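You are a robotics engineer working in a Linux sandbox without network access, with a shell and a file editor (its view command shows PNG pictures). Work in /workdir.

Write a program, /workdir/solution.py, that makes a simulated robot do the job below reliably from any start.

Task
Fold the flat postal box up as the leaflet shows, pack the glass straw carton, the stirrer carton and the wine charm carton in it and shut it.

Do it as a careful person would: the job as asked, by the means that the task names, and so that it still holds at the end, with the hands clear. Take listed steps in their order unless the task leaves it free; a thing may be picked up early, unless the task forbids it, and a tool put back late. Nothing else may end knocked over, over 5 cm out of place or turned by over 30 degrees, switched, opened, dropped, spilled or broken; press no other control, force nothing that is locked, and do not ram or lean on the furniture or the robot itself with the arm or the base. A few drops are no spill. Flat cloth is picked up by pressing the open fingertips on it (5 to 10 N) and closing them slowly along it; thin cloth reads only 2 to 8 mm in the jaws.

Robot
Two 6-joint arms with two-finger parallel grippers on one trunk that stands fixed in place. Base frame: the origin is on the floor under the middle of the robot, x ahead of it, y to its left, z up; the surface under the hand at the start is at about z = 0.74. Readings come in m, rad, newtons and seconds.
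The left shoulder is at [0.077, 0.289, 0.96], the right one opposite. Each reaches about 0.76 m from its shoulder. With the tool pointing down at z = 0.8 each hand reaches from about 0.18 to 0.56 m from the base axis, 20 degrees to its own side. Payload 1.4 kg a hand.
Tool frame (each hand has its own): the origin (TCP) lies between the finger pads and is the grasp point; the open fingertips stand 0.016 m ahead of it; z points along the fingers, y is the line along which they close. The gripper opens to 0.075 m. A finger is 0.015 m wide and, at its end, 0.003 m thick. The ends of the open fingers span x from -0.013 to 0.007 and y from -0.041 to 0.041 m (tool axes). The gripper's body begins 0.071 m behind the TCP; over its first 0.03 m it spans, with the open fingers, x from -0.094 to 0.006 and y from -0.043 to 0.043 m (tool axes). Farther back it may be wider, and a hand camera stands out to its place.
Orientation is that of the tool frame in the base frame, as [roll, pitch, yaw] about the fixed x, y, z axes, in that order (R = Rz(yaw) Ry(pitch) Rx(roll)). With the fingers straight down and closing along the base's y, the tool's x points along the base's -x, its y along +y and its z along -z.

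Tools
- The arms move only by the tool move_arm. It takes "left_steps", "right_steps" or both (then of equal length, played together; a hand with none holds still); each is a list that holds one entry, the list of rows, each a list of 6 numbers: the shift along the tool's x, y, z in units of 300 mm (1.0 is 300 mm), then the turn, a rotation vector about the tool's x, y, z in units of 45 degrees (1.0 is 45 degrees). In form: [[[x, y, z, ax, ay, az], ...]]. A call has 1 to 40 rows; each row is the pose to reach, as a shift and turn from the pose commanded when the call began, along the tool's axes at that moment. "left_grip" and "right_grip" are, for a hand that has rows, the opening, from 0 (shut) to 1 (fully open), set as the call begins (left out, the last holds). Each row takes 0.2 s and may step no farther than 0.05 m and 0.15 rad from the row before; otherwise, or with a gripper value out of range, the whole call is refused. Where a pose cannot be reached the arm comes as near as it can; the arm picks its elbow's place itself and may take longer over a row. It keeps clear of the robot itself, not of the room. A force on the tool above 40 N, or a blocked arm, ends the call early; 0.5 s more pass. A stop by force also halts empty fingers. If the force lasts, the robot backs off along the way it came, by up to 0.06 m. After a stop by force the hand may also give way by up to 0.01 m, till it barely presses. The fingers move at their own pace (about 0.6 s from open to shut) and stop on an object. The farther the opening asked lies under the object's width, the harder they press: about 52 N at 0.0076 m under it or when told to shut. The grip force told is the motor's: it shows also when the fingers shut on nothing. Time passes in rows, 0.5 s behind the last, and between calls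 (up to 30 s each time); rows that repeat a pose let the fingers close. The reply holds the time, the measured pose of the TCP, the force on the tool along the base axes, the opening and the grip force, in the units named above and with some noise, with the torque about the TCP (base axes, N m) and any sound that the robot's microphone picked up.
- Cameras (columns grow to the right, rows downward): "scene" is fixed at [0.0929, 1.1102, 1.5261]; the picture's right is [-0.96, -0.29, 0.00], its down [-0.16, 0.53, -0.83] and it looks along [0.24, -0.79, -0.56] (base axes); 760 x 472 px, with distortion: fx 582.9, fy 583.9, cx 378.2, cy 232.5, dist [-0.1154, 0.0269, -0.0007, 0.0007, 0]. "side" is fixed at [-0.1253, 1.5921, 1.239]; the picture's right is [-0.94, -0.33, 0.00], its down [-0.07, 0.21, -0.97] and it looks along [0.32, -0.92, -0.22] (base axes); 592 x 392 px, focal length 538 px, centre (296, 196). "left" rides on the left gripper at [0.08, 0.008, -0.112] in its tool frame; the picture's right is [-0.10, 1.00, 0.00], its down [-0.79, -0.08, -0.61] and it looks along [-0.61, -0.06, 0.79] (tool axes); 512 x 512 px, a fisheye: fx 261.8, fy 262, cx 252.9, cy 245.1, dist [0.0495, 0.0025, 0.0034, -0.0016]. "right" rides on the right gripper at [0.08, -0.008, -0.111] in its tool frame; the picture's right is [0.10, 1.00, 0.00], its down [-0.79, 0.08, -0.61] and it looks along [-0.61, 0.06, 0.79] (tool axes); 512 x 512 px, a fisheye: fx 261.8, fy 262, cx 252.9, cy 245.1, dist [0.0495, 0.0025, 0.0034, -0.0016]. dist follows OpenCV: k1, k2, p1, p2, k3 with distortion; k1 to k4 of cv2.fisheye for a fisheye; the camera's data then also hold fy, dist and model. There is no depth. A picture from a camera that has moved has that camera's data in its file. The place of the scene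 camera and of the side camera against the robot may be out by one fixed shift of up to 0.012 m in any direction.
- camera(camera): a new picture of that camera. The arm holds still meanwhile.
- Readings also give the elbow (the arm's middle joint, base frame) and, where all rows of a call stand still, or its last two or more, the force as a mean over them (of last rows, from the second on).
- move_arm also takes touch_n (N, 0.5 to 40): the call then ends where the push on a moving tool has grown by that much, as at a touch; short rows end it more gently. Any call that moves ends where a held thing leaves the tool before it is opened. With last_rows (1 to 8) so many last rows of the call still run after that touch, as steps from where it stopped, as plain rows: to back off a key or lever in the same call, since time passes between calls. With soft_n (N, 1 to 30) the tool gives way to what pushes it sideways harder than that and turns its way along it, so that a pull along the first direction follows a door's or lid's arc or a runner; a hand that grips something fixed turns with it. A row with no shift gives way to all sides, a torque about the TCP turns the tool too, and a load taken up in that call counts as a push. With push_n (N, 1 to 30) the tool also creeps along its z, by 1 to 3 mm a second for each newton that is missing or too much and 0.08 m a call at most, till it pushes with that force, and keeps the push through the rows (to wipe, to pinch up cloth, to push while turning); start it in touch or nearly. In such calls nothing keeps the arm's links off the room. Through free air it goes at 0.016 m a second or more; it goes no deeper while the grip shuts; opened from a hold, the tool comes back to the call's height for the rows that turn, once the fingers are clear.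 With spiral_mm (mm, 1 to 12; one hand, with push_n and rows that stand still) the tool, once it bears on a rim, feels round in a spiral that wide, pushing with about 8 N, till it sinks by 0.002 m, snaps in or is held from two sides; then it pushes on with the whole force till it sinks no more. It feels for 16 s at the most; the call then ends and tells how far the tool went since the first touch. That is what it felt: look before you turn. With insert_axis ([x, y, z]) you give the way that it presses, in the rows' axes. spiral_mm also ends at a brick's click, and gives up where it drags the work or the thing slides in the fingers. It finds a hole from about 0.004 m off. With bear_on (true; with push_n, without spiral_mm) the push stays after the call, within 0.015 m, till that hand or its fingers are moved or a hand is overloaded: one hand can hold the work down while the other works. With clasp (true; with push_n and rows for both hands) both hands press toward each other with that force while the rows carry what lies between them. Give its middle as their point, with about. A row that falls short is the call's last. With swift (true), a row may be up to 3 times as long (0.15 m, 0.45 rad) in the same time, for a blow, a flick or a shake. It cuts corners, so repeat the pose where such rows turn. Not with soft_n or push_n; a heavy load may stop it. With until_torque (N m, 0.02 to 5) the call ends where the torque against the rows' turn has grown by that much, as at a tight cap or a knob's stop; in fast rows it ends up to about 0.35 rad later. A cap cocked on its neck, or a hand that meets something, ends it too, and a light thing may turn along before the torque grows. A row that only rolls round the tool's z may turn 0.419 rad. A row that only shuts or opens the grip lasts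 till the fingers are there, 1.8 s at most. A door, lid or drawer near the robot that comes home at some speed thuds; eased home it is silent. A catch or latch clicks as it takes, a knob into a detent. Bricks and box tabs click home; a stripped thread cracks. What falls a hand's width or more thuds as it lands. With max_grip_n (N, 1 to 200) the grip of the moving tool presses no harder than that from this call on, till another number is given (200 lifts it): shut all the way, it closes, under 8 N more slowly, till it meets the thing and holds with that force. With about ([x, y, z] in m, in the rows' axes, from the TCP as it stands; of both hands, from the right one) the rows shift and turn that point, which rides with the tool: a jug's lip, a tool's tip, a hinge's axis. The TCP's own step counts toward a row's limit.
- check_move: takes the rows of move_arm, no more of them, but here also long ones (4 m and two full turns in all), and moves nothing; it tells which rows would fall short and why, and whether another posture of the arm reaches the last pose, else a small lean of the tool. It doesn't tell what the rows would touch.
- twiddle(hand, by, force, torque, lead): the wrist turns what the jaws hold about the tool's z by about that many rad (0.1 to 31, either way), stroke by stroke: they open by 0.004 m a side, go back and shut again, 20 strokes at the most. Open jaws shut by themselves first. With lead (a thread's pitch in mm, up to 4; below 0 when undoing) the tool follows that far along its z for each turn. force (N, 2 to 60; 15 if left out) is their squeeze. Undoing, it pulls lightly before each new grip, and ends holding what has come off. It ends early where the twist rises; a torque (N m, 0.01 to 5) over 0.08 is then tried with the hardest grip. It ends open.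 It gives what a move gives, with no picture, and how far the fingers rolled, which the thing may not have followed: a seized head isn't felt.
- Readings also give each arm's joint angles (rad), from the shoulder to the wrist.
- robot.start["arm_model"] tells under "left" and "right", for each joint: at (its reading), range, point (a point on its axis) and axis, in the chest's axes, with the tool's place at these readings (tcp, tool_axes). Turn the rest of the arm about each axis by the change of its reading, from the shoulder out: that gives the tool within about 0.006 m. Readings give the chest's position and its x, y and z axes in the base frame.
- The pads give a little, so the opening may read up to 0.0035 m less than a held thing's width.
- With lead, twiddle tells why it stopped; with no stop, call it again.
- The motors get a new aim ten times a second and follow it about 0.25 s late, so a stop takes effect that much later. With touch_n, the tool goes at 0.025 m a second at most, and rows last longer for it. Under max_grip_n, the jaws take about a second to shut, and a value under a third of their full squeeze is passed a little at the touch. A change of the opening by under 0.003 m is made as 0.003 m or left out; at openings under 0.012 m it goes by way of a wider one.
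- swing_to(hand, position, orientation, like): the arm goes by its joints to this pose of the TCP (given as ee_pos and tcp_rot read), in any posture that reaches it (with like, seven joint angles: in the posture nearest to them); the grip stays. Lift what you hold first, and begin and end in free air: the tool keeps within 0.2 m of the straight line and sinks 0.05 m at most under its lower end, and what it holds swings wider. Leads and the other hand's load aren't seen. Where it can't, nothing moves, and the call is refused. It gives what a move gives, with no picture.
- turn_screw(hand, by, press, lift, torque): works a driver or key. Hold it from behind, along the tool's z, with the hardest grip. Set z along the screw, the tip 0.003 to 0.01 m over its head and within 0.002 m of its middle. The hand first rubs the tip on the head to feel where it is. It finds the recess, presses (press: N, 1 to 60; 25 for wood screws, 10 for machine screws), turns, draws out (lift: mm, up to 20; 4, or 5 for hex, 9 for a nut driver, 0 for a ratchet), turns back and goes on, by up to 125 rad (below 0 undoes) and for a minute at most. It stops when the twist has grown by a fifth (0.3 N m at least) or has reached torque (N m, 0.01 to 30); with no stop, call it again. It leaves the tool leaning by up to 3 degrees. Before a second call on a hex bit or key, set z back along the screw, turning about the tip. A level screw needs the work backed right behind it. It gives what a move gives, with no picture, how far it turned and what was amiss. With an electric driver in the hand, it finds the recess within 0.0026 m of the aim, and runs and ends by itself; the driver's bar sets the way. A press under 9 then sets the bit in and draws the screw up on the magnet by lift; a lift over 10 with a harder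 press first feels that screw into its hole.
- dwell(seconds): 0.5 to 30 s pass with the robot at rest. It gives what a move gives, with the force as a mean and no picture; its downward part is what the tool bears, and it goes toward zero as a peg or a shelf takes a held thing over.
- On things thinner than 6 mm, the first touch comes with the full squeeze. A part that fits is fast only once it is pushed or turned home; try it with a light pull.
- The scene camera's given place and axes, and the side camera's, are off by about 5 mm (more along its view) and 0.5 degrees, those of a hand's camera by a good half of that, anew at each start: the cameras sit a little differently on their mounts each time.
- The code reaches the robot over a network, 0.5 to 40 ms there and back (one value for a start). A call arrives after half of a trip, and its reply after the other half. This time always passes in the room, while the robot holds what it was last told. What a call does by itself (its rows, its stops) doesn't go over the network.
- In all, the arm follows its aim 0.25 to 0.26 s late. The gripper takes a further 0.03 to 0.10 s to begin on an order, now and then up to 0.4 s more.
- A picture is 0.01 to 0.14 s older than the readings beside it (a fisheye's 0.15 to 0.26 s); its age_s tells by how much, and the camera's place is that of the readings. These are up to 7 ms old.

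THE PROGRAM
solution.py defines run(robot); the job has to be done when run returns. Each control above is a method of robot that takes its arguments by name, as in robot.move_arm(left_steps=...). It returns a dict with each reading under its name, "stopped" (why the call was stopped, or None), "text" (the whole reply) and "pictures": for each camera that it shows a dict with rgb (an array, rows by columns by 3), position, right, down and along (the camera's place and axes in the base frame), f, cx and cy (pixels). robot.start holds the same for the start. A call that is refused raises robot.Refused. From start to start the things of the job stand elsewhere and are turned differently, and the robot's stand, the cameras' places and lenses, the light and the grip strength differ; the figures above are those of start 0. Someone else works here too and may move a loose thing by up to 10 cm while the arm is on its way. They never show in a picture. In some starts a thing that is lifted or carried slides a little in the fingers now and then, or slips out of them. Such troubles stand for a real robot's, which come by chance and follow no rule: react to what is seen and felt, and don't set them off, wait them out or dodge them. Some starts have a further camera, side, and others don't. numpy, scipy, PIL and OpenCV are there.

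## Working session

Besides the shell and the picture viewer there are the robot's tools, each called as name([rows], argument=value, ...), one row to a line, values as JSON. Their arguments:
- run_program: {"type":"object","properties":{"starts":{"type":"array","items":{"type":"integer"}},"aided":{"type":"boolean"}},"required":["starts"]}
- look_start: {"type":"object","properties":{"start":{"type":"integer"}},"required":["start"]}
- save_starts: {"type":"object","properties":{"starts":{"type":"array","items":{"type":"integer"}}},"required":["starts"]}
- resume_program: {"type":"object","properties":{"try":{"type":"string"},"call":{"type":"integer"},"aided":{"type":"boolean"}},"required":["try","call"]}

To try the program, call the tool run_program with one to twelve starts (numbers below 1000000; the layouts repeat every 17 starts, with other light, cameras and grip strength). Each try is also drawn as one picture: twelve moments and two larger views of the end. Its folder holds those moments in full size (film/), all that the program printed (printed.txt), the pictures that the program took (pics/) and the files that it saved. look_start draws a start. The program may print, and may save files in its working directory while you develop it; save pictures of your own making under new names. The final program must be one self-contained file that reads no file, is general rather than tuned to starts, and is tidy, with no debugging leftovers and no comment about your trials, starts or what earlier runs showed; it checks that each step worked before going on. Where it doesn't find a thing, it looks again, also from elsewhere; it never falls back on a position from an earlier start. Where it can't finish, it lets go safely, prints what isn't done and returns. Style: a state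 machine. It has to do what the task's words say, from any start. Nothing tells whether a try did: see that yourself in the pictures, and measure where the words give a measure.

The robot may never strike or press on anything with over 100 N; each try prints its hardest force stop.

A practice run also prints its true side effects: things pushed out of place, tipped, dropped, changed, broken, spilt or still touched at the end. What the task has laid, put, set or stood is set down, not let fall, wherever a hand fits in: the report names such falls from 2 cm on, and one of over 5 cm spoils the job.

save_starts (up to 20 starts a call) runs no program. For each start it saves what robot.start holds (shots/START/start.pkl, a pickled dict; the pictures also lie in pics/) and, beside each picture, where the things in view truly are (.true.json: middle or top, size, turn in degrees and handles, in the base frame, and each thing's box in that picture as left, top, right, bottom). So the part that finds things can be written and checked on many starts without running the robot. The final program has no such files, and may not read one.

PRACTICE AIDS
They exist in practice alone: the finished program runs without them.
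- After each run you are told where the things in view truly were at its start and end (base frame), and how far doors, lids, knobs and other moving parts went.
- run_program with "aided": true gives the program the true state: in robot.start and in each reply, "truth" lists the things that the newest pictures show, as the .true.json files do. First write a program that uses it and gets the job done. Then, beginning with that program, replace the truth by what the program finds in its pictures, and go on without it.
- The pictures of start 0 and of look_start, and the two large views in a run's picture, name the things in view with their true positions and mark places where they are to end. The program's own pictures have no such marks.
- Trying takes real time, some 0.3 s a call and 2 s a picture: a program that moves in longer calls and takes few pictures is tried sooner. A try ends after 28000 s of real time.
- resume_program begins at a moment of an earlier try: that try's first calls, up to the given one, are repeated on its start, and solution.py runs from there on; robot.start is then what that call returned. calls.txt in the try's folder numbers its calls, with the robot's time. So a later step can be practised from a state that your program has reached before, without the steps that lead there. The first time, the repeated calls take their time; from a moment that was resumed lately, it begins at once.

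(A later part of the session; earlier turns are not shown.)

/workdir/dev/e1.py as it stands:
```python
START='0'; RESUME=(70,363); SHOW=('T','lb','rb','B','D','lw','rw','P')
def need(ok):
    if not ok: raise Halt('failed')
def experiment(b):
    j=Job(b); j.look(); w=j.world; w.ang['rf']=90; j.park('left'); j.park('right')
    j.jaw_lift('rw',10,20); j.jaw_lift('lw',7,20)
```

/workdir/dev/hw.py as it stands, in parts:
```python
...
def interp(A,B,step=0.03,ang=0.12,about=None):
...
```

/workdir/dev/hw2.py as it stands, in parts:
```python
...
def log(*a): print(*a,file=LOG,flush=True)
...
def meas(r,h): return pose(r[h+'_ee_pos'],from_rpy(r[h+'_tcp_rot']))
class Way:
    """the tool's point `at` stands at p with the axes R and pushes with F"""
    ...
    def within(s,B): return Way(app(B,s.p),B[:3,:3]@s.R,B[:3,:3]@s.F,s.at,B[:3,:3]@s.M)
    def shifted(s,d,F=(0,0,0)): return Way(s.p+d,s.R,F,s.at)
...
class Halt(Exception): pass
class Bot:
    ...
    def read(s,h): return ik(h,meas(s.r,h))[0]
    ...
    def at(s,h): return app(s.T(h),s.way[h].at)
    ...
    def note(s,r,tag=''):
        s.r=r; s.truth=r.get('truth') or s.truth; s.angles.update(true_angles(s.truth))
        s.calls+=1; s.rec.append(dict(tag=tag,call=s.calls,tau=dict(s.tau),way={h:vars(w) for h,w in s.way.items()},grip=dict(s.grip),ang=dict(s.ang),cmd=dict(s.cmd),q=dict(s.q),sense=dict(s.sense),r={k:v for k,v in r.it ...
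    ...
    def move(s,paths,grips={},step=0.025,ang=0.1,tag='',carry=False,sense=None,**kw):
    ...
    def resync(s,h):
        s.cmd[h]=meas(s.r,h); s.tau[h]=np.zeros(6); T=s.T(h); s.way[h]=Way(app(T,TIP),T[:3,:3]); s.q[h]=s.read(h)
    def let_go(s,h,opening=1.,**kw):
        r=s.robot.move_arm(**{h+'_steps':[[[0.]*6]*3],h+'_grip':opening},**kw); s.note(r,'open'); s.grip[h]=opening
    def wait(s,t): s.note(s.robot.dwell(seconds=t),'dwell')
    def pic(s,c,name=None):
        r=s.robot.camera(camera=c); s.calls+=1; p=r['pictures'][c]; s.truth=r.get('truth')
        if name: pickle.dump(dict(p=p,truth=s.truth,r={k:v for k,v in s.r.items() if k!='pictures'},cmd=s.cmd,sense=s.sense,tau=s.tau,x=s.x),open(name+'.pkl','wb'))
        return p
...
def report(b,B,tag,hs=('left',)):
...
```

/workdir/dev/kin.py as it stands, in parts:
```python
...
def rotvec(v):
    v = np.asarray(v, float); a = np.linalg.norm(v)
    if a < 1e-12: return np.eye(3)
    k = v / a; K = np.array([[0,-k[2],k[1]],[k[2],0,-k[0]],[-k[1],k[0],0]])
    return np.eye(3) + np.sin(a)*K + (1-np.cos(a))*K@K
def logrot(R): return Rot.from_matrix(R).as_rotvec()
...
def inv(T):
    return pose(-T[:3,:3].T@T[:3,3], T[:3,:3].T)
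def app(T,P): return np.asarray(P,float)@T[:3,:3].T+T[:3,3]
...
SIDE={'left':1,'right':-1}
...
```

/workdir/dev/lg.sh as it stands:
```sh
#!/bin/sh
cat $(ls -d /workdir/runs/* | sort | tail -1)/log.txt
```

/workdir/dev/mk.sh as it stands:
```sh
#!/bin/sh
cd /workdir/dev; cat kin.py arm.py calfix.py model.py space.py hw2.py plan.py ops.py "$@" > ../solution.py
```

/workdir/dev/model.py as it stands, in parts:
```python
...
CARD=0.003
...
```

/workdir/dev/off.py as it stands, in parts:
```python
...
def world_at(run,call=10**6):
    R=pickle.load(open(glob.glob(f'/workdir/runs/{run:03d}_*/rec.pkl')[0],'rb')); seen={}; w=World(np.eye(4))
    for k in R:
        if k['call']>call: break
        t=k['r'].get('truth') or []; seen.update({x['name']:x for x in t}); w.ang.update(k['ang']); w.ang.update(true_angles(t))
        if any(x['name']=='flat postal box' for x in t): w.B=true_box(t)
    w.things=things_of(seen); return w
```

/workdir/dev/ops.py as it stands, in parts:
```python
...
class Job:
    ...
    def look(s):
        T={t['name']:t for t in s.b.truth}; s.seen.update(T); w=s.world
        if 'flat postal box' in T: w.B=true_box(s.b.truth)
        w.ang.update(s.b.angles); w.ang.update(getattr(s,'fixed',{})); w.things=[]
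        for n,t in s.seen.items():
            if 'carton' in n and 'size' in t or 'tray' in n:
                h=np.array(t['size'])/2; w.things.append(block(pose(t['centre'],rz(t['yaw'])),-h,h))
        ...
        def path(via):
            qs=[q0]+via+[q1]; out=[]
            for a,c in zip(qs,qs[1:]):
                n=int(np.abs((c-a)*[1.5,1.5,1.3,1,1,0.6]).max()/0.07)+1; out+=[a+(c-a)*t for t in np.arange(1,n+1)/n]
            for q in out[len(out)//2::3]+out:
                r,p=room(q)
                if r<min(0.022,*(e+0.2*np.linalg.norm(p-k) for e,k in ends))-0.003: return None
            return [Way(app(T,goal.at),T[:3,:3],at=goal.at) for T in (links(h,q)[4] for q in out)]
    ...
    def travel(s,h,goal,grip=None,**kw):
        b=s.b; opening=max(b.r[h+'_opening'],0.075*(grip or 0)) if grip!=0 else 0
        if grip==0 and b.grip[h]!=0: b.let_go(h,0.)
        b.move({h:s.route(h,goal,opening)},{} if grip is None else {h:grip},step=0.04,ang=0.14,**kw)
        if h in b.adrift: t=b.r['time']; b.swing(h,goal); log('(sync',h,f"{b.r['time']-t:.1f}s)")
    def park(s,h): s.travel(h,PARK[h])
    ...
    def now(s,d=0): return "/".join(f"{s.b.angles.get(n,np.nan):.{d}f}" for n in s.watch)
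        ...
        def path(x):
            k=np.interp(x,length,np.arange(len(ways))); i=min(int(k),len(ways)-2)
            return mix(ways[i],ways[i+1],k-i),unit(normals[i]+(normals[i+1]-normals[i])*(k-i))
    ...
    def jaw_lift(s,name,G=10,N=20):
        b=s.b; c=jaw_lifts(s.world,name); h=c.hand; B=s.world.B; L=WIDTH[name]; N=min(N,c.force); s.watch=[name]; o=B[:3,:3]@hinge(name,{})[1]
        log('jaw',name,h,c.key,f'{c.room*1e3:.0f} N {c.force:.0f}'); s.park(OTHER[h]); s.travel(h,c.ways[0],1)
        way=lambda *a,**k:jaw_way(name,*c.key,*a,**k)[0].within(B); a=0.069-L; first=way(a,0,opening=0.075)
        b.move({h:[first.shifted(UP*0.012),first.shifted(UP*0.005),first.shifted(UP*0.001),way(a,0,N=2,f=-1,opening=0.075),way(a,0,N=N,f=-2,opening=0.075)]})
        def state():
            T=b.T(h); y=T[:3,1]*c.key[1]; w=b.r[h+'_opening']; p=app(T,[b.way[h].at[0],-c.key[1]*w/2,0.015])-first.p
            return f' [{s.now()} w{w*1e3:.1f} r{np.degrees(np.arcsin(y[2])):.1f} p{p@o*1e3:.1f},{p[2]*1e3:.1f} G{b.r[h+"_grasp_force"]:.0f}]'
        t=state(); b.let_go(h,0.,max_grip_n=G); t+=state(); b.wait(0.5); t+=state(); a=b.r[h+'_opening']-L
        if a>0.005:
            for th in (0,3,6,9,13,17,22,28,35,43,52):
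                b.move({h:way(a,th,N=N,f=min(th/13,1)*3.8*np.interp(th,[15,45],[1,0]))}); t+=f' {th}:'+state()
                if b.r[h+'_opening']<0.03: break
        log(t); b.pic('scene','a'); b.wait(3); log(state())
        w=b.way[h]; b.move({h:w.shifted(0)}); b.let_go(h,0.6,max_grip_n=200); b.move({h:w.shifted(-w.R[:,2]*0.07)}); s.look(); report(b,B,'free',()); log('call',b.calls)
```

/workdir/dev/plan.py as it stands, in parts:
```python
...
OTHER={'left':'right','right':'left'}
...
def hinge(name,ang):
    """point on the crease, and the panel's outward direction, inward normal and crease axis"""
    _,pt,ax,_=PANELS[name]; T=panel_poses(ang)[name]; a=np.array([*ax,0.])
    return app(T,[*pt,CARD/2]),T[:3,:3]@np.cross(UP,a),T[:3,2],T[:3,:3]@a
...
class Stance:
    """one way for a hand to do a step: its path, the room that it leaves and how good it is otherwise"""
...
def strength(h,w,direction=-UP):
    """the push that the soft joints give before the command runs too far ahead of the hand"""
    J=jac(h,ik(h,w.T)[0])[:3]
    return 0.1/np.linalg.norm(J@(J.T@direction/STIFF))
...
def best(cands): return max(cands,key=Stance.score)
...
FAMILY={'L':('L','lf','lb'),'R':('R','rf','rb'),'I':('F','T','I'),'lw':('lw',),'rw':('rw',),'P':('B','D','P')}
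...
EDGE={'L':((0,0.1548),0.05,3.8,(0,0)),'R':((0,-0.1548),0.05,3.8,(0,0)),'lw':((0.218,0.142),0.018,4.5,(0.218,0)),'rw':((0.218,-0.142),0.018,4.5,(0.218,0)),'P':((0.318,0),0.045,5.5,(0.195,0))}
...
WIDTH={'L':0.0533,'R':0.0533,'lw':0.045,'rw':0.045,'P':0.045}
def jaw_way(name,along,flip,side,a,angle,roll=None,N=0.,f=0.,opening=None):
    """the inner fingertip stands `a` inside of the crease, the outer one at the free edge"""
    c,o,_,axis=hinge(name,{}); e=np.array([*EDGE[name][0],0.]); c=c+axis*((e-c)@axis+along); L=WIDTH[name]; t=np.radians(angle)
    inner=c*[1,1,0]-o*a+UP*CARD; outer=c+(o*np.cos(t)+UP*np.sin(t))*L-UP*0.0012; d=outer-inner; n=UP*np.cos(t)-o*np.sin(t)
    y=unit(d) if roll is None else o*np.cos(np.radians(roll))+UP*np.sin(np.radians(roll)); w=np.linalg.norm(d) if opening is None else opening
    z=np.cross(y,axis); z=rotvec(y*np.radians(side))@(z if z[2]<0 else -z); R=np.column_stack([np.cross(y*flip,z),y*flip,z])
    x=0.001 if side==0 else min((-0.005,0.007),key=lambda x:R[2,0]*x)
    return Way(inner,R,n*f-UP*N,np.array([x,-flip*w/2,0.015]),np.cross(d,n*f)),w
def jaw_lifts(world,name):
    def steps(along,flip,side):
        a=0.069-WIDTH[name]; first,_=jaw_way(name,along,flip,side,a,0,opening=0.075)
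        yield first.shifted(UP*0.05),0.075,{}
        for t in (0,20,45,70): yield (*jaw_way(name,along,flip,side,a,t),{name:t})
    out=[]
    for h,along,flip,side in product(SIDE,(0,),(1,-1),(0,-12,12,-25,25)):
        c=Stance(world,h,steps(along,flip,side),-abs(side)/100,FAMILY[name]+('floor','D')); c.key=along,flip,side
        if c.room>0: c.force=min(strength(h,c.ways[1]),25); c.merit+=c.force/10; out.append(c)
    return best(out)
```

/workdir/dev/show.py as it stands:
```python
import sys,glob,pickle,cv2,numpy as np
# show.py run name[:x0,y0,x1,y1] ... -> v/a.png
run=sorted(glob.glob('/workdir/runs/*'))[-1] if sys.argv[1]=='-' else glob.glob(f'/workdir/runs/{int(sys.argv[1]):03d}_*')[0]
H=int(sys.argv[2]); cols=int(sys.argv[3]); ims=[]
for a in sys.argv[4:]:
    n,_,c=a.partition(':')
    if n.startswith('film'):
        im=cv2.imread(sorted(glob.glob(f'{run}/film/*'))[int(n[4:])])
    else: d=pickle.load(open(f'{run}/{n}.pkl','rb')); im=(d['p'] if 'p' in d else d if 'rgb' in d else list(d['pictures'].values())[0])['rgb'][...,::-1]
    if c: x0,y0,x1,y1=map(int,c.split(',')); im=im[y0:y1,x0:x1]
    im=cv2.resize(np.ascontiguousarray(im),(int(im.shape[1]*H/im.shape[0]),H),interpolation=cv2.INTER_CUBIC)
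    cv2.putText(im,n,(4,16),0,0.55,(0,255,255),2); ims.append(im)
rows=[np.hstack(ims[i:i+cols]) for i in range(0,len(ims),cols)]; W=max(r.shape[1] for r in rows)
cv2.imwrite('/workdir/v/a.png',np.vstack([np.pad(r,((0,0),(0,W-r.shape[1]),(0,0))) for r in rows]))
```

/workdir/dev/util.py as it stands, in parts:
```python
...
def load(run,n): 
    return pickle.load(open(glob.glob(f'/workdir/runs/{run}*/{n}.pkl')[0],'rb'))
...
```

resume_program(try="070_start0", call=363, aided=true)

```text
start 0: the program ran to its end; ended at 803 s after 35 calls; force stops 1, the hardest at 40 N; side effects: none; picture: runs/071_start0/film.png
truly, at the start (base frame, m): flat postal box middle [0.393, 0.166, 0.741], turned -92.0 degrees; glass straw carton middle [0.25, -0.158, 0.753], turned 71.0 degrees; flat postal box inside top [0.395, 0.166, 0.743], turned -92.0 degrees; stirrer carton middle [0.319, -0.185, 0.753], turned 68.0 degrees; wine charm carton middle [0.387, -0.213, 0.754], turned 65.0 degrees; white order tray middle [0.319, -0.185, 0.746], turned 68.0 degrees; flat postal box front wall middle [0.29, 0.169, 0.741], turned to -0.0 degrees (shut 90.0, open 0.0); flat postal box wall top middle [0.26, 0.17, 0.741], turned to -0.0 degrees (shut 90.0, open 0.0); flat postal box right front ear middle [0.287, 0.041, 0.741], turned to -0.0 degrees (shut 90.0, open 0.0); flat postal box inner wall middle [0.231, 0.171, 0.741], turned to 0.0 degrees (shut 90.0, open 0.0); flat postal box right side middle [0.39, 0.038, 0.741], turned to 0.0 degrees (shut 90.0, open 0.0); flat postal box left front ear middle [0.295, 0.297, 0.741], turned to -0.0 degrees (shut 90.0, open 0.0); flat postal box back wall middle [0.497, 0.162, 0.741], turned to -0.0 degrees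 (shut 90.0, open 0.0); flat postal box left side middle [0.397, 0.294, 0.741], turned to 0.0 degrees (shut 90.0, open 0.0); flat postal box right back ear middle [0.492, 0.035, 0.741], turned to 0.0 degrees (shut 90.0, open 0.0); flat postal box left back ear middle [0.5, 0.29, 0.741], turned to 0.0 degrees (shut 90.0, open 0.0)
truly, at the end (base frame, m): flat postal box middle [0.508, 0.136, 0.742], turned 70.0 degrees; glass straw carton middle [0.25, -0.158, 0.753], turned 71.0 degrees; flat postal box inside top [0.507, 0.137, 0.743], turned 70.0 degrees; stirrer carton middle [0.319, -0.185, 0.753], turned 68.0 degrees; wine charm carton middle [0.387, -0.213, 0.754], turned 65.0 degrees; flat postal box left lid wing middle [0.276, 0.095, 0.742], turned to 0.0 degrees (shut 90.0, open 0.0); flat postal box lid middle [0.319, 0.204, 0.741], turned to 0.0 degrees (shut 90.0, open 0.0); flat postal box left back ear middle [0.417, 0.093, 0.768], turned to 92.7 degrees (shut 90.0, open 0.0); flat postal box back wall middle [0.411, 0.171, 0.742], turned to -0.0 degrees (shut 90.0, open 0.0); flat postal box lid flap middle [0.231, 0.236, 0.742], turned to 0.1 degrees (shut 90.0, open 0.0); flat postal box left side middle [0.474, 0.041, 0.768], turned to 90.5 degrees (shut 90.0, open 0.0); flat postal box right back ear middle [0.467, 0.228, 0.768], turned to 95.8 degrees (shut 90.0, open 0.0); white order tray middle [0.319, -0.185, 0.746], turned 68.0 degrees; flat postal box right lid wing middle [0.355, 0.316, 0.742], turned to 0.3 degrees (shut 90.0, open 0.0); flat postal box wall top middle [0.578, 0.112, 0.795], turned to 80.4 degrees (shut 90.0, open 0.0); flat postal box right side middle [0.543, 0.232, 0.768], turned to 89.8 degrees (shut 90.0, open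 0.0)
truly, parts that move: flat postal box front wall turns from 90 (shut) to 0 (open) degrees: -0 at the start, -0 to 90.5 on the way, 89.6 at the end; flat postal box wall top turns from 90 (shut) to 0 (open) degrees: -0 at the start, -0 to 80.6 on the way, 80.4 at the end; flat postal box right front ear turns from 90 (shut) to 0 (open) degrees: -0 at the start, -0 to -0 on the way, -0 at the end; flat postal box inner wall turns from 90 (shut) to 0 (open) degrees: 0 at the start, 0 to 98.7 on the way, 98.7 at the end; flat postal box right side turns from 90 (shut) to 0 (open) degrees: 0 at the start, 0 to 90.2 on the way, 89.8 at the end; flat postal box left front ear turns from 90 (shut) to 0 (open) degrees: -0 at the start, -0 to -0 on the way, -0 at the end; flat postal box back wall turns from 90 (shut) to 0 (open) degrees: -0 at the start, -0.2 to -0 on the way, -0 at the end; flat postal box left side turns from 90 (shut) to 0 (open) degrees: 0 at the start, 0 to 90.5 on the way, 90.5 at the end
```

```bash
cd /workdir/dev; ./lg.sh | grep -v sync | cut -c1-900
```

```text
jaw rw left (0, 1, 0) 43 N 25
 [0 w74.9 r-1.8 p1.0,-2.3 G0] [0 w70.0 r-2.8 p0.8,1.5 G0] [0 w70.0 r-2.5 p1.4,1.2 G0] 0: [0 w70.0 r-2.2 p0.6,3.5 G0] 3: [0 w70.0 r0.1 p2.0,5.9 G0] 6: [0 w70.0 r1.6 p-0.4,7.3 G0] 9: [0 w70.0 r3.0 p-1.6,9.4 G0] 13: [0 w70.0 r4.6 p-5.5,10.8 G0] 17: [0 w70.0 r6.7 p-8.3,10.8 G0] 22: [0 w70.0 r8.4 p-13.2,9.8 G0] 28: [0 w70.0 r11.4 p-17.4,8.5 G0] 35: [0 w70.0 r14.4 p-22.3,6.3 G0] 43: [0 w70.0 r18.2 p-25.9,2.9 G0] 52: [0 w69.9 r23.2 p-28.9,1.3 G0]
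 [0 w69.8 r23.2 p-28.9,1.2 G0]
free t=781 | box 1 -1 2 1 0 T=80 lb=93 rb=96
call 388
jaw lw left (0, -1, -12) 24 N 25
 [0 w75.0 r1.5 p9.1,0.8 G0] [0 w0.0 r1.0 p44.6,1.0 G40] [0 w0.0 r1.0 p44.6,1.0 G40]
 [0 w0.0 r1.0 p44.6,1.0 G40]
free t=802 | box 3 6 2 1 0 T=80 lb=93 rb=96
call 398
calls 398
```

```bash
cd /workdir/dev; python3 - <<'E'
from off import *
R=pickle.load(open('/workdir/runs/071_start0/rec.pkl','rb')); w=world_at(71,370)
for k in R:
    if k['call'] in (368,369,370,371,372,373,391,392,393,394):
        r=k['r']; T=meas(r,'left'); D=inv(T)@k['cmd']['left']
        print(k['call'],k['tag'],f"{r['time']:.1f}",(app(inv(w.B),r['left_ee_pos'])*1e3).round(1),(D[:3,3]*1e3).round(),np.degrees(logrot(D[:3,:3])).round(1),r['left_contact_force'],r['left_torque'],r['left_opening'],r['stopped'])
E
python3 show.py - 400 1 a:280,200,520,360
```

```text
368  756.6 [ 258.4 -161.1  249.7] [ 1. -2. -3.] [ 0.8 -0.5  0.2] [3.4, 0.0, -0.3] [0.08, 0.01, 0.06] 0.0341 None
369  759.2 [ 216.3 -110.    67.3] [ 1. -3.  5.] [0.7 0.3 0.8] [0.3, -0.6, 1.8] [0.1, 0.08, 0.09] 0.075 None
370  762.7 [ 218.1 -111.9   13.5] [11.  3. 28.] [-1.5  1.7  0.9] [-0.2, -0.2, 22.9] [-0.26, 0.18, 0.03] 0.0749 None
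371 open 763.6 [ 220.  -109.5   16.7] [ 9.  6. 32.] [-2.4  1.3  1. ] [0.5, 0.1, 1.2] [0.01, 0.06, 0.03] 0.07 stopped in row 1 (left hand): the force on the tool passed its limit at 40 N (the readings are from after the stop); the commanded pose is now the measured one
372 dwell 764.6 [ 218.8 -110.1   16.6] [11.  5. 31.] [-2.2  1.4  1.1] [0.0, -1.3, 0.9] [-0.03, 0.09, 0.01] 0.07 None
373  765.4 [ 215.8 -109.    19.7] [ 7.  5. 25.] [-2.8  0.6  0.8] [2.9, 1.5, -2.4] [-0.07, 0.01, -0.07] 0.07 None
391  787.5 [193.1 129.3  19.5] [14.  4. 43.] [-1.2  2.2  1.1] [1.4, -0.2, 2.6] [0.12, 0.02, 0.01] 0.075 None
392 open 793.2 [193.9 127.4  18.6] [13.  1. 42.] [-0.8  2.2  0.8] [1.0, 0.9, 2.1] [0.14, -0.05, -0.04] 0.0 None
393 dwell 794.2 [193.9 127.4  18.6] [13.  1. 42.] [-0.8  2.2  0.8] [1.3, 0.4, 3.2] [0.11, 0.03, 0.04] 0.0 None
```

```bash
cd /workdir/dev; python3 - <<'E'
s=open('hw2.py').read()
s=s.replace("s.note(r,'open'); s.grip[h]=opening\n","s.note(r,'open'); s.grip[h]=opening\n        if r['stopped'] and 'now the measured' in r['stopped']:\n            for k in SIDE: s.resync(k)\n            raise Halt(r['stopped'])\n")
open('hw2.py','w').write(s)
s=open('ops.py').read()
s=s.replace("way(a,0,N=N,f=-2,opening=0.075)]})","way(a,0,N=12,f=-2,opening=0.075)]})")
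s=s.replace("t=state(); b.let_go(h,0.,max_grip_n=G); t+=state(); b.wait(0.5); t+=state(); a=b.r[h+'_opening']-L","t=state(); b.let_go(h,0.,max_grip_n=5); t+=state(); b.wait(0.5); t+=state(); a=b.r[h+'_opening']-L\n        b.move({h:way(a,0,N=N,f=-1)}); t+=state(); b.let_go(h,0.,max_grip_n=G); t+=state(); a=b.r[h+'_opening']-L")
open('ops.py','w').write(s)
E
./mk.sh e1.py
```

```text
(no output)
```

resume_program(try="070_start0", call=363, aided=true)

```text
start 0: the program ran to its end; ended at 817 s after 44 calls; force stops 0; side effects: none; picture: runs/072_start0/film.png
truly, at the start (base frame, m): flat postal box middle [0.393, 0.166, 0.741], turned -92.0 degrees; glass straw carton middle [0.25, -0.158, 0.753], turned 71.0 degrees; flat postal box inside top [0.395, 0.166, 0.743], turned -92.0 degrees; stirrer carton middle [0.319, -0.185, 0.753], turned 68.0 degrees; wine charm carton middle [0.387, -0.213, 0.754], turned 65.0 degrees; white order tray middle [0.319, -0.185, 0.746], turned 68.0 degrees; flat postal box front wall middle [0.29, 0.169, 0.741], turned to -0.0 degrees (shut 90.0, open 0.0); flat postal box wall top middle [0.26, 0.17, 0.741], turned to -0.0 degrees (shut 90.0, open 0.0); flat postal box right front ear middle [0.287, 0.041, 0.741], turned to -0.0 degrees (shut 90.0, open 0.0); flat postal box inner wall middle [0.231, 0.171, 0.741], turned to 0.0 degrees (shut 90.0, open 0.0); flat postal box right side middle [0.39, 0.038, 0.741], turned to 0.0 degrees (shut 90.0, open 0.0); flat postal box left front ear middle [0.295, 0.297, 0.741], turned to -0.0 degrees (shut 90.0, open 0.0); flat postal box back wall middle [0.497, 0.162, 0.741], turned to -0.0 degrees (shut 90.0, open 0.0); flat postal box left side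 middle [0.397, 0.294, 0.741], turned to 0.0 degrees (shut 90.0, open 0.0); flat postal box right back ear middle [0.492, 0.035, 0.741], turned to 0.0 degrees (shut 90.0, open 0.0); flat postal box left back ear middle [0.5, 0.29, 0.741], turned to 0.0 degrees (shut 90.0, open 0.0)
truly, at the end (base frame, m): flat postal box middle [0.51, 0.143, 0.742], turned 68.0 degrees; glass straw carton middle [0.25, -0.158, 0.753], turned 71.0 degrees; flat postal box inside top [0.509, 0.143, 0.743], turned 68.0 degrees; stirrer carton middle [0.319, -0.185, 0.753], turned 68.0 degrees; wine charm carton middle [0.387, -0.213, 0.754], turned 65.0 degrees; flat postal box left lid wing middle [0.277, 0.109, 0.742], turned to 0.2 degrees (shut 90.0, open 0.0); flat postal box lid middle [0.323, 0.217, 0.741], turned to 0.0 degrees (shut 90.0, open 0.0); flat postal box lid flap middle [0.236, 0.251, 0.742], turned to 0.2 degrees (shut 90.0, open 0.0); flat postal box left back ear middle [0.417, 0.102, 0.768], turned to 92.7 degrees (shut 90.0, open 0.0); flat postal box back wall middle [0.414, 0.181, 0.742], turned to -0.0 degrees (shut 90.0, open 0.0); flat postal box right back ear middle [0.472, 0.236, 0.768], turned to 95.8 degrees (shut 90.0, open 0.0); flat postal box right lid wing middle [0.363, 0.327, 0.742], turned to 0.3 degrees (shut 90.0, open 0.0); flat postal box left side middle [0.473, 0.049, 0.768], turned to 90.5 degrees (shut 90.0, open 0.0); white order tray middle [0.319, -0.185, 0.746], turned 68.0 degrees; flat postal box right side middle [0.548, 0.237, 0.768], turned to 89.8 degrees (shut 90.0, open 0.0); flat postal box left front ear middle [0.552, 0.049, 0.768], turned to 89.6 degrees (shut 90.0, open 0.0)
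truly, parts that move: flat postal box front wall turns from 90 (shut) to 0 (open) degrees: -0 at the start, -0 to 89.6 on the way, 89.6 at the end; flat postal box wall top turns from 90 (shut) to 0 (open) degrees: -0 at the start, -0 to 80.5 on the way, 80.4 at the end; flat postal box right front ear turns from 90 (shut) to 0 (open) degrees: -0 at the start, -0 to -0 on the way, -0 at the end; flat postal box inner wall turns from 90 (shut) to 0 (open) degrees: 0 at the start, 0 to 98.7 on the way, 98.7 at the end; flat postal box right side turns from 90 (shut) to 0 (open) degrees: 0 at the start, 0 to 89.8 on the way, 89.8 at the end; flat postal box left front ear turns from 90 (shut) to 0 (open) degrees: -0 at the start, -0 to 89.6 on the way, 89.6 at the end; flat postal box back wall turns from 90 (shut) to 0 (open) degrees: -0 at the start, -0.2 to -0 on the way, -0 at the end; flat postal box left side turns from 90 (shut) to 0 (open) degrees: 0 at the start, 0 to 90.5 on the way, 90.5 at the end
```

```bash
cd /workdir/dev; ./lg.sh | grep -v sync | cut -c1-900
```

```text
jaw rw left (0, 1, 0) 43 N 25
 [0 w74.9 r-1.8 p0.2,-1.8 G0] [0 w69.3 r-2.1 p2.7,-1.7 G5] [0 w69.3 r-2.0 p2.7,-1.8 G4] [1 w69.2 r-1.7 p2.4,-2.2 G4] [1 w68.9 r-1.6 p2.3,-2.2 G11] 0: [1 w68.9 r-1.6 p2.2,-2.1 G11] 3: [4 w68.8 r0.4 p2.0,-1.7 G10] 6: [7 w68.7 r2.4 p2.2,-1.5 G10] 9: [10 w68.4 r4.4 p2.2,-1.6 G9] 13: [14 w68.2 r6.7 p2.0,-1.4 G7] 17: [0 w45.0 r8.7 p6.9,-1.1 G0] 22: [0 w32.6 r10.9 p10.1,-0.8 G0] 28: [0 w20.1 r14.5 p13.4,-0.8 G0]
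 [0 w0.0 r14.4 p21.7,-0.5 G8]
free t=787 | box 3 -8 2 -1 0 T=80 lb=93 rb=96
call 387
jaw lw left (0, -1, -12) 25 N 25
 [0 w74.3 r-1.8 p0.6,-1.5 G0] [0 w66.9 r-1.8 p4.6,-1.7 G4] [0 w66.9 r-1.8 p4.6,-1.7 G4] [0 w66.9 r-1.7 p4.5,-2.0 G4] [1 w63.2 r-1.4 p7.5,-1.8 G12] 0: [1 w61.1 r-1.5 p9.8,-1.9 G10] 3: [4 w61.0 r0.7 p9.8,-1.5 G10] 6: [6 w60.8 r2.6 p10.0,-1.5 G8] 9: [9 w60.7 r4.5 p9.7,-1.5 G8] 13: [14 w60.4 r7.7 p9.4,-1.2 G7] 17: [0 w48.9 r10.4 p11.1,-1.1 G0] 22: [0 w36.0 r12.7 p13.2,-0.7 G0] 28: [0 w23.8 r16.6 p15.7,-0.6 G0]
 [0 w0.0 r15.9 p22.9,-0.7 G32]
free t=817 | box 2 6 2 1 0 lb=93 rb=96
call 407
calls 407
```

```bash
cd /workdir/dev; python3 - <<'E'
s=open('plan.py').read()
i=s.index('def jaw_way')
s=s[:i]+'''def jaw_way(name,along,flip,side,a,roll,w,N=0.,outer=(0,0),A=0.):
    """the inner fingertip presses the blank `a` inside of the crease; the other one stands `w` from it, raised by `roll`"""
    c,o,_,axis=hinge(name,{}); e=np.array([*EDGE[name][0],0.]); c=c+axis*((e-c)@axis+along); inner=c*[1,1,0]-o*a+UP*CARD
    y=o*np.cos(np.radians(roll))+UP*np.sin(np.radians(roll)); z=np.cross(y,axis); z=z if z[2]<0 else -z; lift=-z*outer[1]
    z=rotvec(y*np.radians(side))@z; R=np.column_stack([np.cross(y*flip,z),y*flip,z])
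    x=0.001 if side==0 else min((-0.005,0.007),key=lambda x:R[2,0]*x)
    return Way(inner,R,lift-UP*N-o*A,np.array([x,-flip*w/2,0.015]),np.cross(y*w,lift))
def jaw_path(L,a,rest,top):
    """angle of the panel, roll of the hand, opening and the lift of the outer finger"""
    def row(angle,roll):
        d,r=np.radians([angle-roll,roll]); reach=L if d<np.pi/2 else a*np.sin(r)/np.sin(d)
        w=reach*np.cos(d)+a*np.cos(r)+0.0015*np.sin(d)*(angle>0); f=0.19/reach*min((angle-rest)/13,1)
        return angle,roll,w,f*np.cos(d)*(1 if rest<2 or d>np.pi/2 else np.interp(d,[0.1,0.5],[0.7,0]))
    first=-2.4 if rest<45 else 8; margin=L*np.sin(np.radians(rest-first))-a*np.sin(np.radians(first)); out=[]
    for roll in first+np.array([0,2,4.5,7,10,13.5,18,23,28,34]):
        if roll>35: break
        out.append(row(roll+np.degrees(np.arcsin(min((margin+a*np.sin(np.radians(roll)))/L,0.94))),roll))
    angle,roll=out[-1][:2]
    if angle-roll>44:
        end=min(top,roll+np.degrees(np.arccos(-(a*np.cos(np.radians(roll))-0.006)/L)))
        out+=[row(t,roll) for t in np.linspace(angle,end,int((end-angle)/14)+2)[1:]]
    return [r for r in out if r[0]<=top+0.1]
def jaw_lifts(world,name):
    def steps(along,flip,side):
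        a=0.069-WIDTH[name]; yield jaw_way(name,along,flip,side,a,-2,0.075).shifted(UP*0.06),0.075,{}
        for t,a,roll,w in ((0,a,-2,0.075),(55,a,32,0.06),(150,0.045,32,0.015)): yield jaw_way(name,along,flip,side,a,roll,w),w,{name:t}
    out=[]
    for h,along,flip,side in product(SIDE,(0,),(1,-1),(0,-12,12,-25,25)):
        c=Stance(world,h,steps(along,flip,side),-abs(side)/100,FAMILY[name]+('floor','D')); c.key=along,flip,side
        if c.room>0: c.force=min(strength(h,c.ways[1]),25); c.merit+=c.force/10; out.append(c)
    return best(out)
'''
open('plan.py','w').write(s)
s=open('ops.py').read()
i=s.index('    def jaw_lift')
s=s[:i]+'''    def jaw_lift(s,name,top,G=13,N=24,A=6):
        b=s.b; c=jaw_lifts(s.world,name); h=c.hand; L=WIDTH[name]; N=min(N,c.force); s.watch=[name]
        log('jaw',name,h,c.key,f'{c.room*1e3:.0f} N {c.force:.0f}'); s.park(OTHER[h]); s.travel(h,c.ways[0],1)
        for stage in range(5):
            s.look(); rest=max(s.world.ang[name],0); B=s.world.B; o=B[:3,:3]@hinge(name,{})[1]
            if rest>0.64*(top-11)-5: break
            way=lambda *a,**k:jaw_way(name,*c.key,*a,**k).within(B); a=min(0.069-L*np.cos(np.radians(rest)),0.048); path=jaw_path(L,a,rest,top); r0=path[0][1]; first=way(a,r0,0.075); low=(0,-2*(r0<0))
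            b.move({h:[first.shifted(UP*0.06),first.shifted(UP*0.012),first.shifted(UP*0.005),first.shifted(UP*0.001),way(a,r0,0.075,2,(0,low[1]/2)),way(a,r0,0.075,14,low)]})
            def state():
                T=b.T(h); y=T[:3,1]*c.key[1]; w=b.r[h+'_opening']; p=app(T,[b.way[h].at[0],-c.key[1]*w/2,0.015])-first.p
                return f'[{s.now()} w{w*1e3:.1f} r{np.degrees(np.arcsin(y[2])):.0f} p{p@o*1e3:.0f} G{b.r[h+"_grasp_force"]:.0f}]'
            t=f'rest {rest:.0f} a {a*1e3:.0f} '; push=A
            if rest<20:
                b.let_go(h,0.,max_grip_n=5); t+=state(); w=b.r[h+'_opening']; a=w-L*np.cos(np.radians(rest)); path=jaw_path(L,a,rest,top)
            else: push=0
            for angle,roll,w,f in path:
                b.move({h:way(a,roll,w,N,(0,f),push*np.interp(angle,[20,45],[1,0]))},{h:max(w-0.0025*(rest<20),0)/0.075},max_grip_n=G); t+=f' {angle:.0f}/{w*1e3:.0f}'+state()
                if rest<20 and b.r[h+'_grasp_force']<2: break
            b.wait(6 if angle>140 else 3); log(t,'held',state())
            last=b.way[h]; back=path[0]
            for angle,roll,w,f in path[-3::-3][:3 if b.r[h+'_grasp_force']>1 else 0]: b.move({h:way(a,roll,w,N*0.6)},{h:min(w+0.003,0.075)/0.075})
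            b.move({h:way(a,roll,0.075,3)},{h:1.},max_grip_n=200); b.move({h:[way(a,roll,0.075),way(a,roll*0.5,0.075).shifted(UP*0.06)]}); report(b,B,'free',())
        log('call',b.calls)
'''
open('ops.py','w').write(s)
E
cat > e1.py <<'E'
START='0'; RESUME=(70,363); SHOW=('T','lb','rb','B','D','lw','rw','P')
def need(ok):
    if not ok: raise Halt('failed')
def experiment(b):
    j=Job(b); j.look(); w=j.world; w.ang['rf']=90; j.park('left'); j.park('right')
    j.jaw_lift('rw',162); j.jaw_lift('lw',162)
E
cat > t14.py <<'E'
from off import *
w=world_at(70,363); w.ang['rf']=90
for n in ('rw','lw','P'):
    c=jaw_lifts(w,n); print(c.hand,c.key,c.room,c.force)
for L in (0.045,0.053):
  for rest in (0,8,28,70):
    a=min(0.069-L*np.cos(np.radians(rest)),0.048); print(L,rest,' '.join(f'{t:.0f}/{r:.0f}/{w*1e3:.0f}/{f:.1f}' for t,r,w,f in jaw_path(L,a,rest,162)))
E
python3 t14.py; ./mk.sh e1.py
```

```text
left (0, 1, 0) 0.03906004959942381 25
left (0, -1, -12) 0.022991241396834484 25
left (0, 1, 0) 0.02277713919062905 25
0.045 0 0/-2/69/0.0 3/-0/69/1.0 7/2/69/2.2 11/5/69/3.5 15/8/69/4.2 21/11/68/4.2 28/16/67/4.1 35/21/66/4.1 43/26/65/4.0 52/32/63/4.0
0.045 8 8/-2/69/0.0 11/-0/69/0.5 15/2/69/1.1 19/5/68/1.5 24/8/68/1.6 29/11/67/1.3 36/16/66/1.0 44/21/65/0.6 52/26/63/0.3 61/32/61/0.0
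0.045 28 28/-2/69/0.0 32/-0/68/0.0 36/2/67/0.0 40/5/67/0.0 46/8/65/0.0 52/11/64/0.0 61/16/61/0.0 70/21/58/0.0 80/26/54/0.0 93/32/48/0.0 106/32/38/0.0 120/32/28/0.0 133/32/23/-2.4 146/32/19/-4.7
0.045 70 70/8/70/0.0 77/10/66/0.0 83/12/64/0.0 85/15/63/0.0 88/18/62/0.0 92/22/61/0.0 96/26/60/0.0 101/31/58/0.0 113/31/49/0.0 125/31/41/-0.6 138/31/35/-2.1 150/31/29/-3.2 162/31/21/-3.8
0.053 0 0/-2/69/0.0 3/-0/69/0.7 6/2/69/1.6 9/5/69/2.5 13/8/69/3.6 18/11/69/3.6 23/16/68/3.6 30/21/68/3.5 36/26/67/3.5 44/32/66/3.5
0.053 8 8/-2/69/0.0 11/-0/69/0.4 14/2/69/0.8 17/5/69/1.2 21/8/68/1.6 26/11/68/1.5 32/16/67/1.3 38/21/66/1.1 45/26/65/1.0 53/32/64/0.8
0.053 28 28/-2/69/0.0 31/-0/68/0.0 35/2/68/0.0 38/5/67/0.0 43/8/66/0.0 48/11/65/0.0 55/16/63/0.0 63/21/61/0.0 70/26/59/0.0 80/32/55/0.0 91/32/47/0.0 102/32/38/0.0 113/32/28/0.0 124/32/20/-0.8 136/32/17/-3.9
0.053 70 70/8/74/0.0 76/10/70/0.0 83/12/66/0.0 85/15/66/0.0 88/18/65/0.0 92/22/64/0.0 96/26/63/0.0 101/31/61/0.0 113/31/50/0.0 125/31/41/-0.6 138/31/35/-2.1 150/31/29/-3.2 162/31/21/-3.8
```

resume_program(try="070_start0", call=363, aided=true)

```text
start 0: the program ran to its end; ended at 996 s after 132 calls; force stops 0; side effects: none; picture: runs/073_start0/film.png
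truly, at the start (base frame, m): flat postal box middle [0.393, 0.166, 0.741], turned -92.0 degrees; glass straw carton middle [0.25, -0.158, 0.753], turned 71.0 degrees; flat postal box inside top [0.395, 0.166, 0.743], turned -92.0 degrees; stirrer carton middle [0.319, -0.185, 0.753], turned 68.0 degrees; wine charm carton middle [0.387, -0.213, 0.754], turned 65.0 degrees; white order tray middle [0.319, -0.185, 0.746], turned 68.0 degrees; flat postal box front wall middle [0.29, 0.169, 0.741], turned to -0.0 degrees (shut 90.0, open 0.0); flat postal box wall top middle [0.26, 0.17, 0.741], turned to -0.0 degrees (shut 90.0, open 0.0); flat postal box right front ear middle [0.287, 0.041, 0.741], turned to -0.0 degrees (shut 90.0, open 0.0); flat postal box inner wall middle [0.231, 0.171, 0.741], turned to 0.0 degrees (shut 90.0, open 0.0); flat postal box right side middle [0.39, 0.038, 0.741], turned to 0.0 degrees (shut 90.0, open 0.0); flat postal box left front ear middle [0.295, 0.297, 0.741], turned to -0.0 degrees (shut 90.0, open 0.0); flat postal box back wall middle [0.497, 0.162, 0.741], turned to -0.0 degrees (shut 90.0, open 0.0); flat postal box left side middle [0.397, 0.294, 0.741], turned to 0.0 degrees (shut 90.0, open 0.0); flat postal box right back ear middle [0.492, 0.035, 0.741], turned to 0.0 degrees (shut 90.0, open 0.0); flat postal box left back ear middle [0.5, 0.29, 0.741], turned to 0.0 degrees (shut 90.0, open 0.0)
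truly, at the end (base frame, m): flat postal box middle [0.513, 0.13, 0.742], turned 72.0 degrees; glass straw carton middle [0.25, -0.158, 0.753], turned 71.0 degrees; flat postal box inside top [0.512, 0.13, 0.743], turned 72.0 degrees; stirrer carton middle [0.319, -0.185, 0.753], turned 68.0 degrees; wine charm carton middle [0.387, -0.213, 0.754], turned 65.0 degrees; flat postal box left lid wing middle [0.283, 0.084, 0.748], turned to 19.3 degrees (shut 90.0, open 0.0); flat postal box lid middle [0.322, 0.193, 0.741], turned to 0.1 degrees (shut 90.0, open 0.0); flat postal box lid flap middle [0.234, 0.223, 0.742], turned to 0.4 degrees (shut 90.0, open 0.0); flat postal box left back ear middle [0.422, 0.084, 0.768], turned to 92.3 degrees (shut 90.0, open 0.0); flat postal box back wall middle [0.415, 0.163, 0.742], turned to -0.1 degrees (shut 90.0, open 0.0); flat postal box left side middle [0.482, 0.034, 0.768], turned to 90.4 degrees (shut 90.0, open 0.0); flat postal box right lid wing middle [0.355, 0.303, 0.751], turned to 28.9 degrees (shut 90.0, open 0.0); flat postal box right back ear middle [0.47, 0.221, 0.768], turned to 95.6 degrees (shut 90.0, open 0.0); white order tray middle [0.319, -0.185, 0.746], turned 68.0 degrees; flat postal box left front ear middle [0.56, 0.038, 0.768], turned to 89.6 degrees (shut 90.0, open 0.0); flat postal box right side middle [0.545, 0.226, 0.768], turned to 89.7 degrees (shut 90.0, open 0.0)
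truly, parts that move: flat postal box front wall turns from 90 (shut) to 0 (open) degrees: -0 at the start, -0 to 89.6 on the way, 89.6 at the end; flat postal box wall top turns from 90 (shut) to 0 (open) degrees: -0 at the start, -0 to 80.5 on the way, 80.3 at the end; flat postal box right front ear turns from 90 (shut) to 0 (open) degrees: -0 at the start, -0 to -0 on the way, -0 at the end; flat postal box inner wall turns from 90 (shut) to 0 (open) degrees: 0 at the start, 0 to 98.8 on the way, 98.8 at the end; flat postal box right side turns from 90 (shut) to 0 (open) degrees: 0 at the start, 0 to 89.8 on the way, 89.7 at the end; flat postal box left front ear turns from 90 (shut) to 0 (open) degrees: -0 at the start, -0 to 89.6 on the way, 89.6 at the end; flat postal box back wall turns from 90 (shut) to 0 (open) degrees: -0 at the start, -0.2 to -0 on the way, -0.1 at the end; flat postal box left side turns from 90 (shut) to 0 (open) degrees: 0 at the start, 0 to 90.5 on the way, 90.4 at the end
```

```bash
cd /workdir/dev; ./lg.sh | grep -v sync | cut -c1-700
```

```text
jaw rw left (0, 1, 0) 39 N 25
rest 0 a 24 [0 w66.7 r-2 p5 G4] 0/67[1 w65.7 r-2 p4 G11] 3/67[5 w65.6 r1 p4 G10] 7/67[9 w65.4 r3 p5 G8] 11/67[13 w65.2 r6 p5 G7] 15/66[16 w64.9 r8 p5 G6] 20/66[21 w64.5 r11 p4 G4] 27/65[6 w62.8 r16 p4 G0] held [6 w62.8 r16 p4 G0]
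free t=781 | box 0 -2 2 -0 0 lb=93 rb=96 rw=6
rest 6 a 24 [6 w72.2 r-2 p3 G3] 6/72[7 w68.2 r-2 p1 G0] held [7 w68.2 r-2 p1 G0]
free t=799 | box 0 1 2 -0 0 lb=93 rb=96 rw=7
rest 7 a 24 [7 w68.1 r-2 p4 G7] 7/68[7 w67.4 r-2 p2 G12] 10/68[11 w67.2 r0 p3 G11] 14/68[15 w67.0 r3 p2 G10] 18/68[19 w66.6 r5 p3 G9] 22/67[23 w66.2 r8 p2 G6] 27/67[29 w64.9 r12 p3 G9] 34/66[36 w63.9 r16 p3 G4] 42/64[41 w61.0 r21 p4 G0] held [41 w61.0 r21 p4 G0]
free t=823 | box -1 -1 2 -0 0 T=80 lb=93 rb=96 rw=19
rest 19 a 26 [19 w68.9 r-2 p4 G3] 19/69[20 w67.8 r-2 p3 G10] 22/68[24 w67.3 r1 p2 G8] 26/68[28 w66.8 r3 p3 G5] 30/67[32 w65.5 r6 p4 G8] 35/67[37 w64.7 r8 p3 G4] 41/66[42 w63.9 r12 p4 G1] held [42 w63.9 r12 p3 G1]
free t=846 | box 0 -2 2 -0 0 lb=93 rb=96 rw=20
rest 20 a 27  20/69[20 w69.4 r-2 p4 G0] 24/69[20 w69.3 r1 p3 G0] 28/68[20 w69.3 r3 p3 G0] 32/67[24 w68.0 r6 p3 G9] 37/67[28 w67.4 r8 p3 G6] 43/65[35 w66.4 r12 p2 G1] 50/64[42 w63.7 r16 p3 G1] 59/61[48 w60.6 r21 p4 G0] 68/59[55 w57.3 r27 p6 G0] 78/55[62 w53.7 r33 p7 G0] 91/47[58 w47.7 r35 p10 G6] 104/38[51 w40.5 r35 p13 G11] 117/28[52 w40.5 r36 p13 G11] 130/22[52 w40.5 r37 p13 G12] 144/19[53 w40.5 r37 p13 G11] held [53 w40.5 r37 p13 G12]
free t=877 | box -4 8 1 3 0 T=80 lb=92 rb=96 rw=29
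call 433
jaw lw left (0, -1, -12) 24 N 25
rest 0 a 24 [0 w64.2 r-2 p7 G7] 0/64[0 w63.5 r-2 p7 G12] 3/64[3 w63.4 r-0 p7 G11] 7/64[6 w63.3 r2 p7 G11] 10/64[9 w63.1 r4 p6 G9] 14/64[14 w62.8 r8 p6 G8] 19/64[19 w62.4 r11 p5 G6] 26/63[24 w61.8 r15 p4 G3] 33/62[8 w59.9 r21 p5 G0] held [8 w59.9 r21 p5 G0]
free t=904 | box 0 1 2 0 0 lb=92 rb=96 lw=8 rw=29
rest 8 a 24 [8 w64.3 r-2 p7 G6] 8/64[8 w62.7 r-2 p8 G7] 11/64[11 w62.5 r0 p7 G7] 15/64[15 w62.3 r2 p7 G6] 18/64[18 w62.1 r5 p7 G4] 23/63[22 w61.7 r8 p7 G2] 28/63[27 w61.3 r11 p7 G0] held [27 w61.3 r11 p7 G0]
free t=927 | box 0 -0 2 0 0 lb=92 rb=96 lw=10 rw=29
rest 10 a 25 [10 w67.5 r-2 p4 G4] 10/67[10 w66.0 r-2 p4 G8] 13/67[13 w65.8 r0 p5 G7] 17/67[17 w65.5 r2 p5 G5] 21/67[21 w65.2 r5 p5 G4] 25/66[25 w64.8 r8 p4 G1] held [25 w64.8 r8 p4 G1]
free t=951 | box 0 1 2 0 0 lb=92 rb=96 lw=10 rw=29
rest 10 a 25 [10 w67.4 r-2 p4 G3] 10/67[10 w65.6 r-2 p5 G6] 13/67[13 w65.4 r-0 p5 G6] 17/67[17 w65.1 r2 p5 G4] 21/67[21 w64.8 r5 p4 G2] 25/66[25 w64.4 r8 p5 G0] held [25 w64.4 r8 p4 G0]
free t=972 | box 1 0 2 -0 0 lb=92 rb=96 lw=10 rw=29
rest 10 a 25 [10 w65.0 r-2 p7 G4] 10/65[10 w64.1 r-2 p7 G11] 13/65[14 w63.9 r0 p7 G10] 17/65[17 w63.6 r3 p7 G8] 21/64[21 w63.3 r5 p7 G6] 25/64[25 w62.9 r8 p7 G4] 30/63[31 w61.2 r11 p7 G7] 37/62[37 w60.3 r16 p7 G3] 44/61[42 w59.7 r21 p7 G0] held [42 w59.7 r21 p7 G0]
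free t=996 | box 1 2 2 1 0 lb=92 rb=96 lw=19 rw=29
call 495
calls 495
```

```bash
cd /workdir/dev; python3 - <<'E'
s=open('plan.py').read()
s=s.replace("[0,2,4.5,7,10,13.5,18,23,28,34]):\n        if roll>35: break","[0,2,4.5,7,10,13.5,17,21,25,29,33,37]):\n        if roll>35: break")
s=s.replace("if angle-roll>44:","if angle-roll>52:")
open('plan.py','w').write(s)
s=open('ops.py').read()
i=s.index("            t=f'rest {rest:.0f} a"); j=s.index("            b.wait(6 if angle>140")
s=s[:i]+'''            t=f'rest {rest:.0f} a {a*1e3:.0f} '
            if rest<45: b.let_go(h,0.,max_grip_n=5); t+=state(); w=b.r[h+'_opening']; a=w-L*np.cos(np.radians(rest)); path=jaw_path(L,a,rest,top)
            for i,(angle,roll,w,f) in enumerate(path):
                stick=angle-roll<53 and rest<45
                b.move({h:way(a,roll,w,N,(0,f),A*np.interp(angle,[25,50],[1,0.3]))},{h:0. if stick else w/0.075},max_grip_n=G+0.4*(i%2)); t+=f' {angle:.0f}/{w*1e3:.0f}'+state()
                if b.r[h+'_opening']<w-0.006: break
'''+s[j:]
s=s.replace("def jaw_lift(s,name,top,G=13,N=24,A=6)","def jaw_lift(s,name,top,G=11,N=24,A=6)").replace("path[-3::-3][:3 if b.r[h+'_grasp_force']>1 else 0]","path[i::-3][1:4] if angle>100 else []")
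s=s.replace("{h:min(w+0.003,0.075)/0.075})","{h:min(w+0.004,0.075)/0.075})")
s=s.replace("            b.wait(6 if angle>140 else 3);","            if b.r[h+'_opening']<w-0.006: b.let_go(h,0.9)\n            else: b.wait(6 if angle>140 else 3)\n           ")
open('ops.py','w').write(s)
E
sed -n '/def jaw_lift/,$p' ops.py | tail -14; ./mk.sh e1.py
```

```text
                return f'[{s.now()} w{w*1e3:.1f} r{np.degrees(np.arcsin(y[2])):.0f} p{p@o*1e3:.0f} G{b.r[h+"_grasp_force"]:.0f}]'
            t=f'rest {rest:.0f} a {a*1e3:.0f} '
            if rest<45: b.let_go(h,0.,max_grip_n=5); t+=state(); w=b.r[h+'_opening']; a=w-L*np.cos(np.radians(rest)); path=jaw_path(L,a,rest,top)
            for i,(angle,roll,w,f) in enumerate(path):
                stick=angle-roll<53 and rest<45
                b.move({h:way(a,roll,w,N,(0,f),A*np.interp(angle,[25,50],[1,0.3]))},{h:0. if stick else w/0.075},max_grip_n=G+0.4*(i%2)); t+=f' {angle:.0f}/{w*1e3:.0f}'+state()
                if b.r[h+'_opening']<w-0.006: break
            if b.r[h+'_opening']<w-0.006: b.let_go(h,0.9)
            else: b.wait(6 if angle>140 else 3)
            log(t,'held',state())
            last=b.way[h]; back=path[0]
            for angle,roll,w,f in path[i::-3][1:4] if angle>100 else []: b.move({h:way(a,roll,w,N*0.6)},{h:min(w+0.004,0.075)/0.075})
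            b.move({h:way(a,roll,0.075,3)},{h:1.},max_grip_n=200); b.move({h:[way(a,roll,0.075),way(a,roll*0.5,0.075).shifted(UP*0.06)]}); report(b,B,'free',())
        log('call',b.calls)
```

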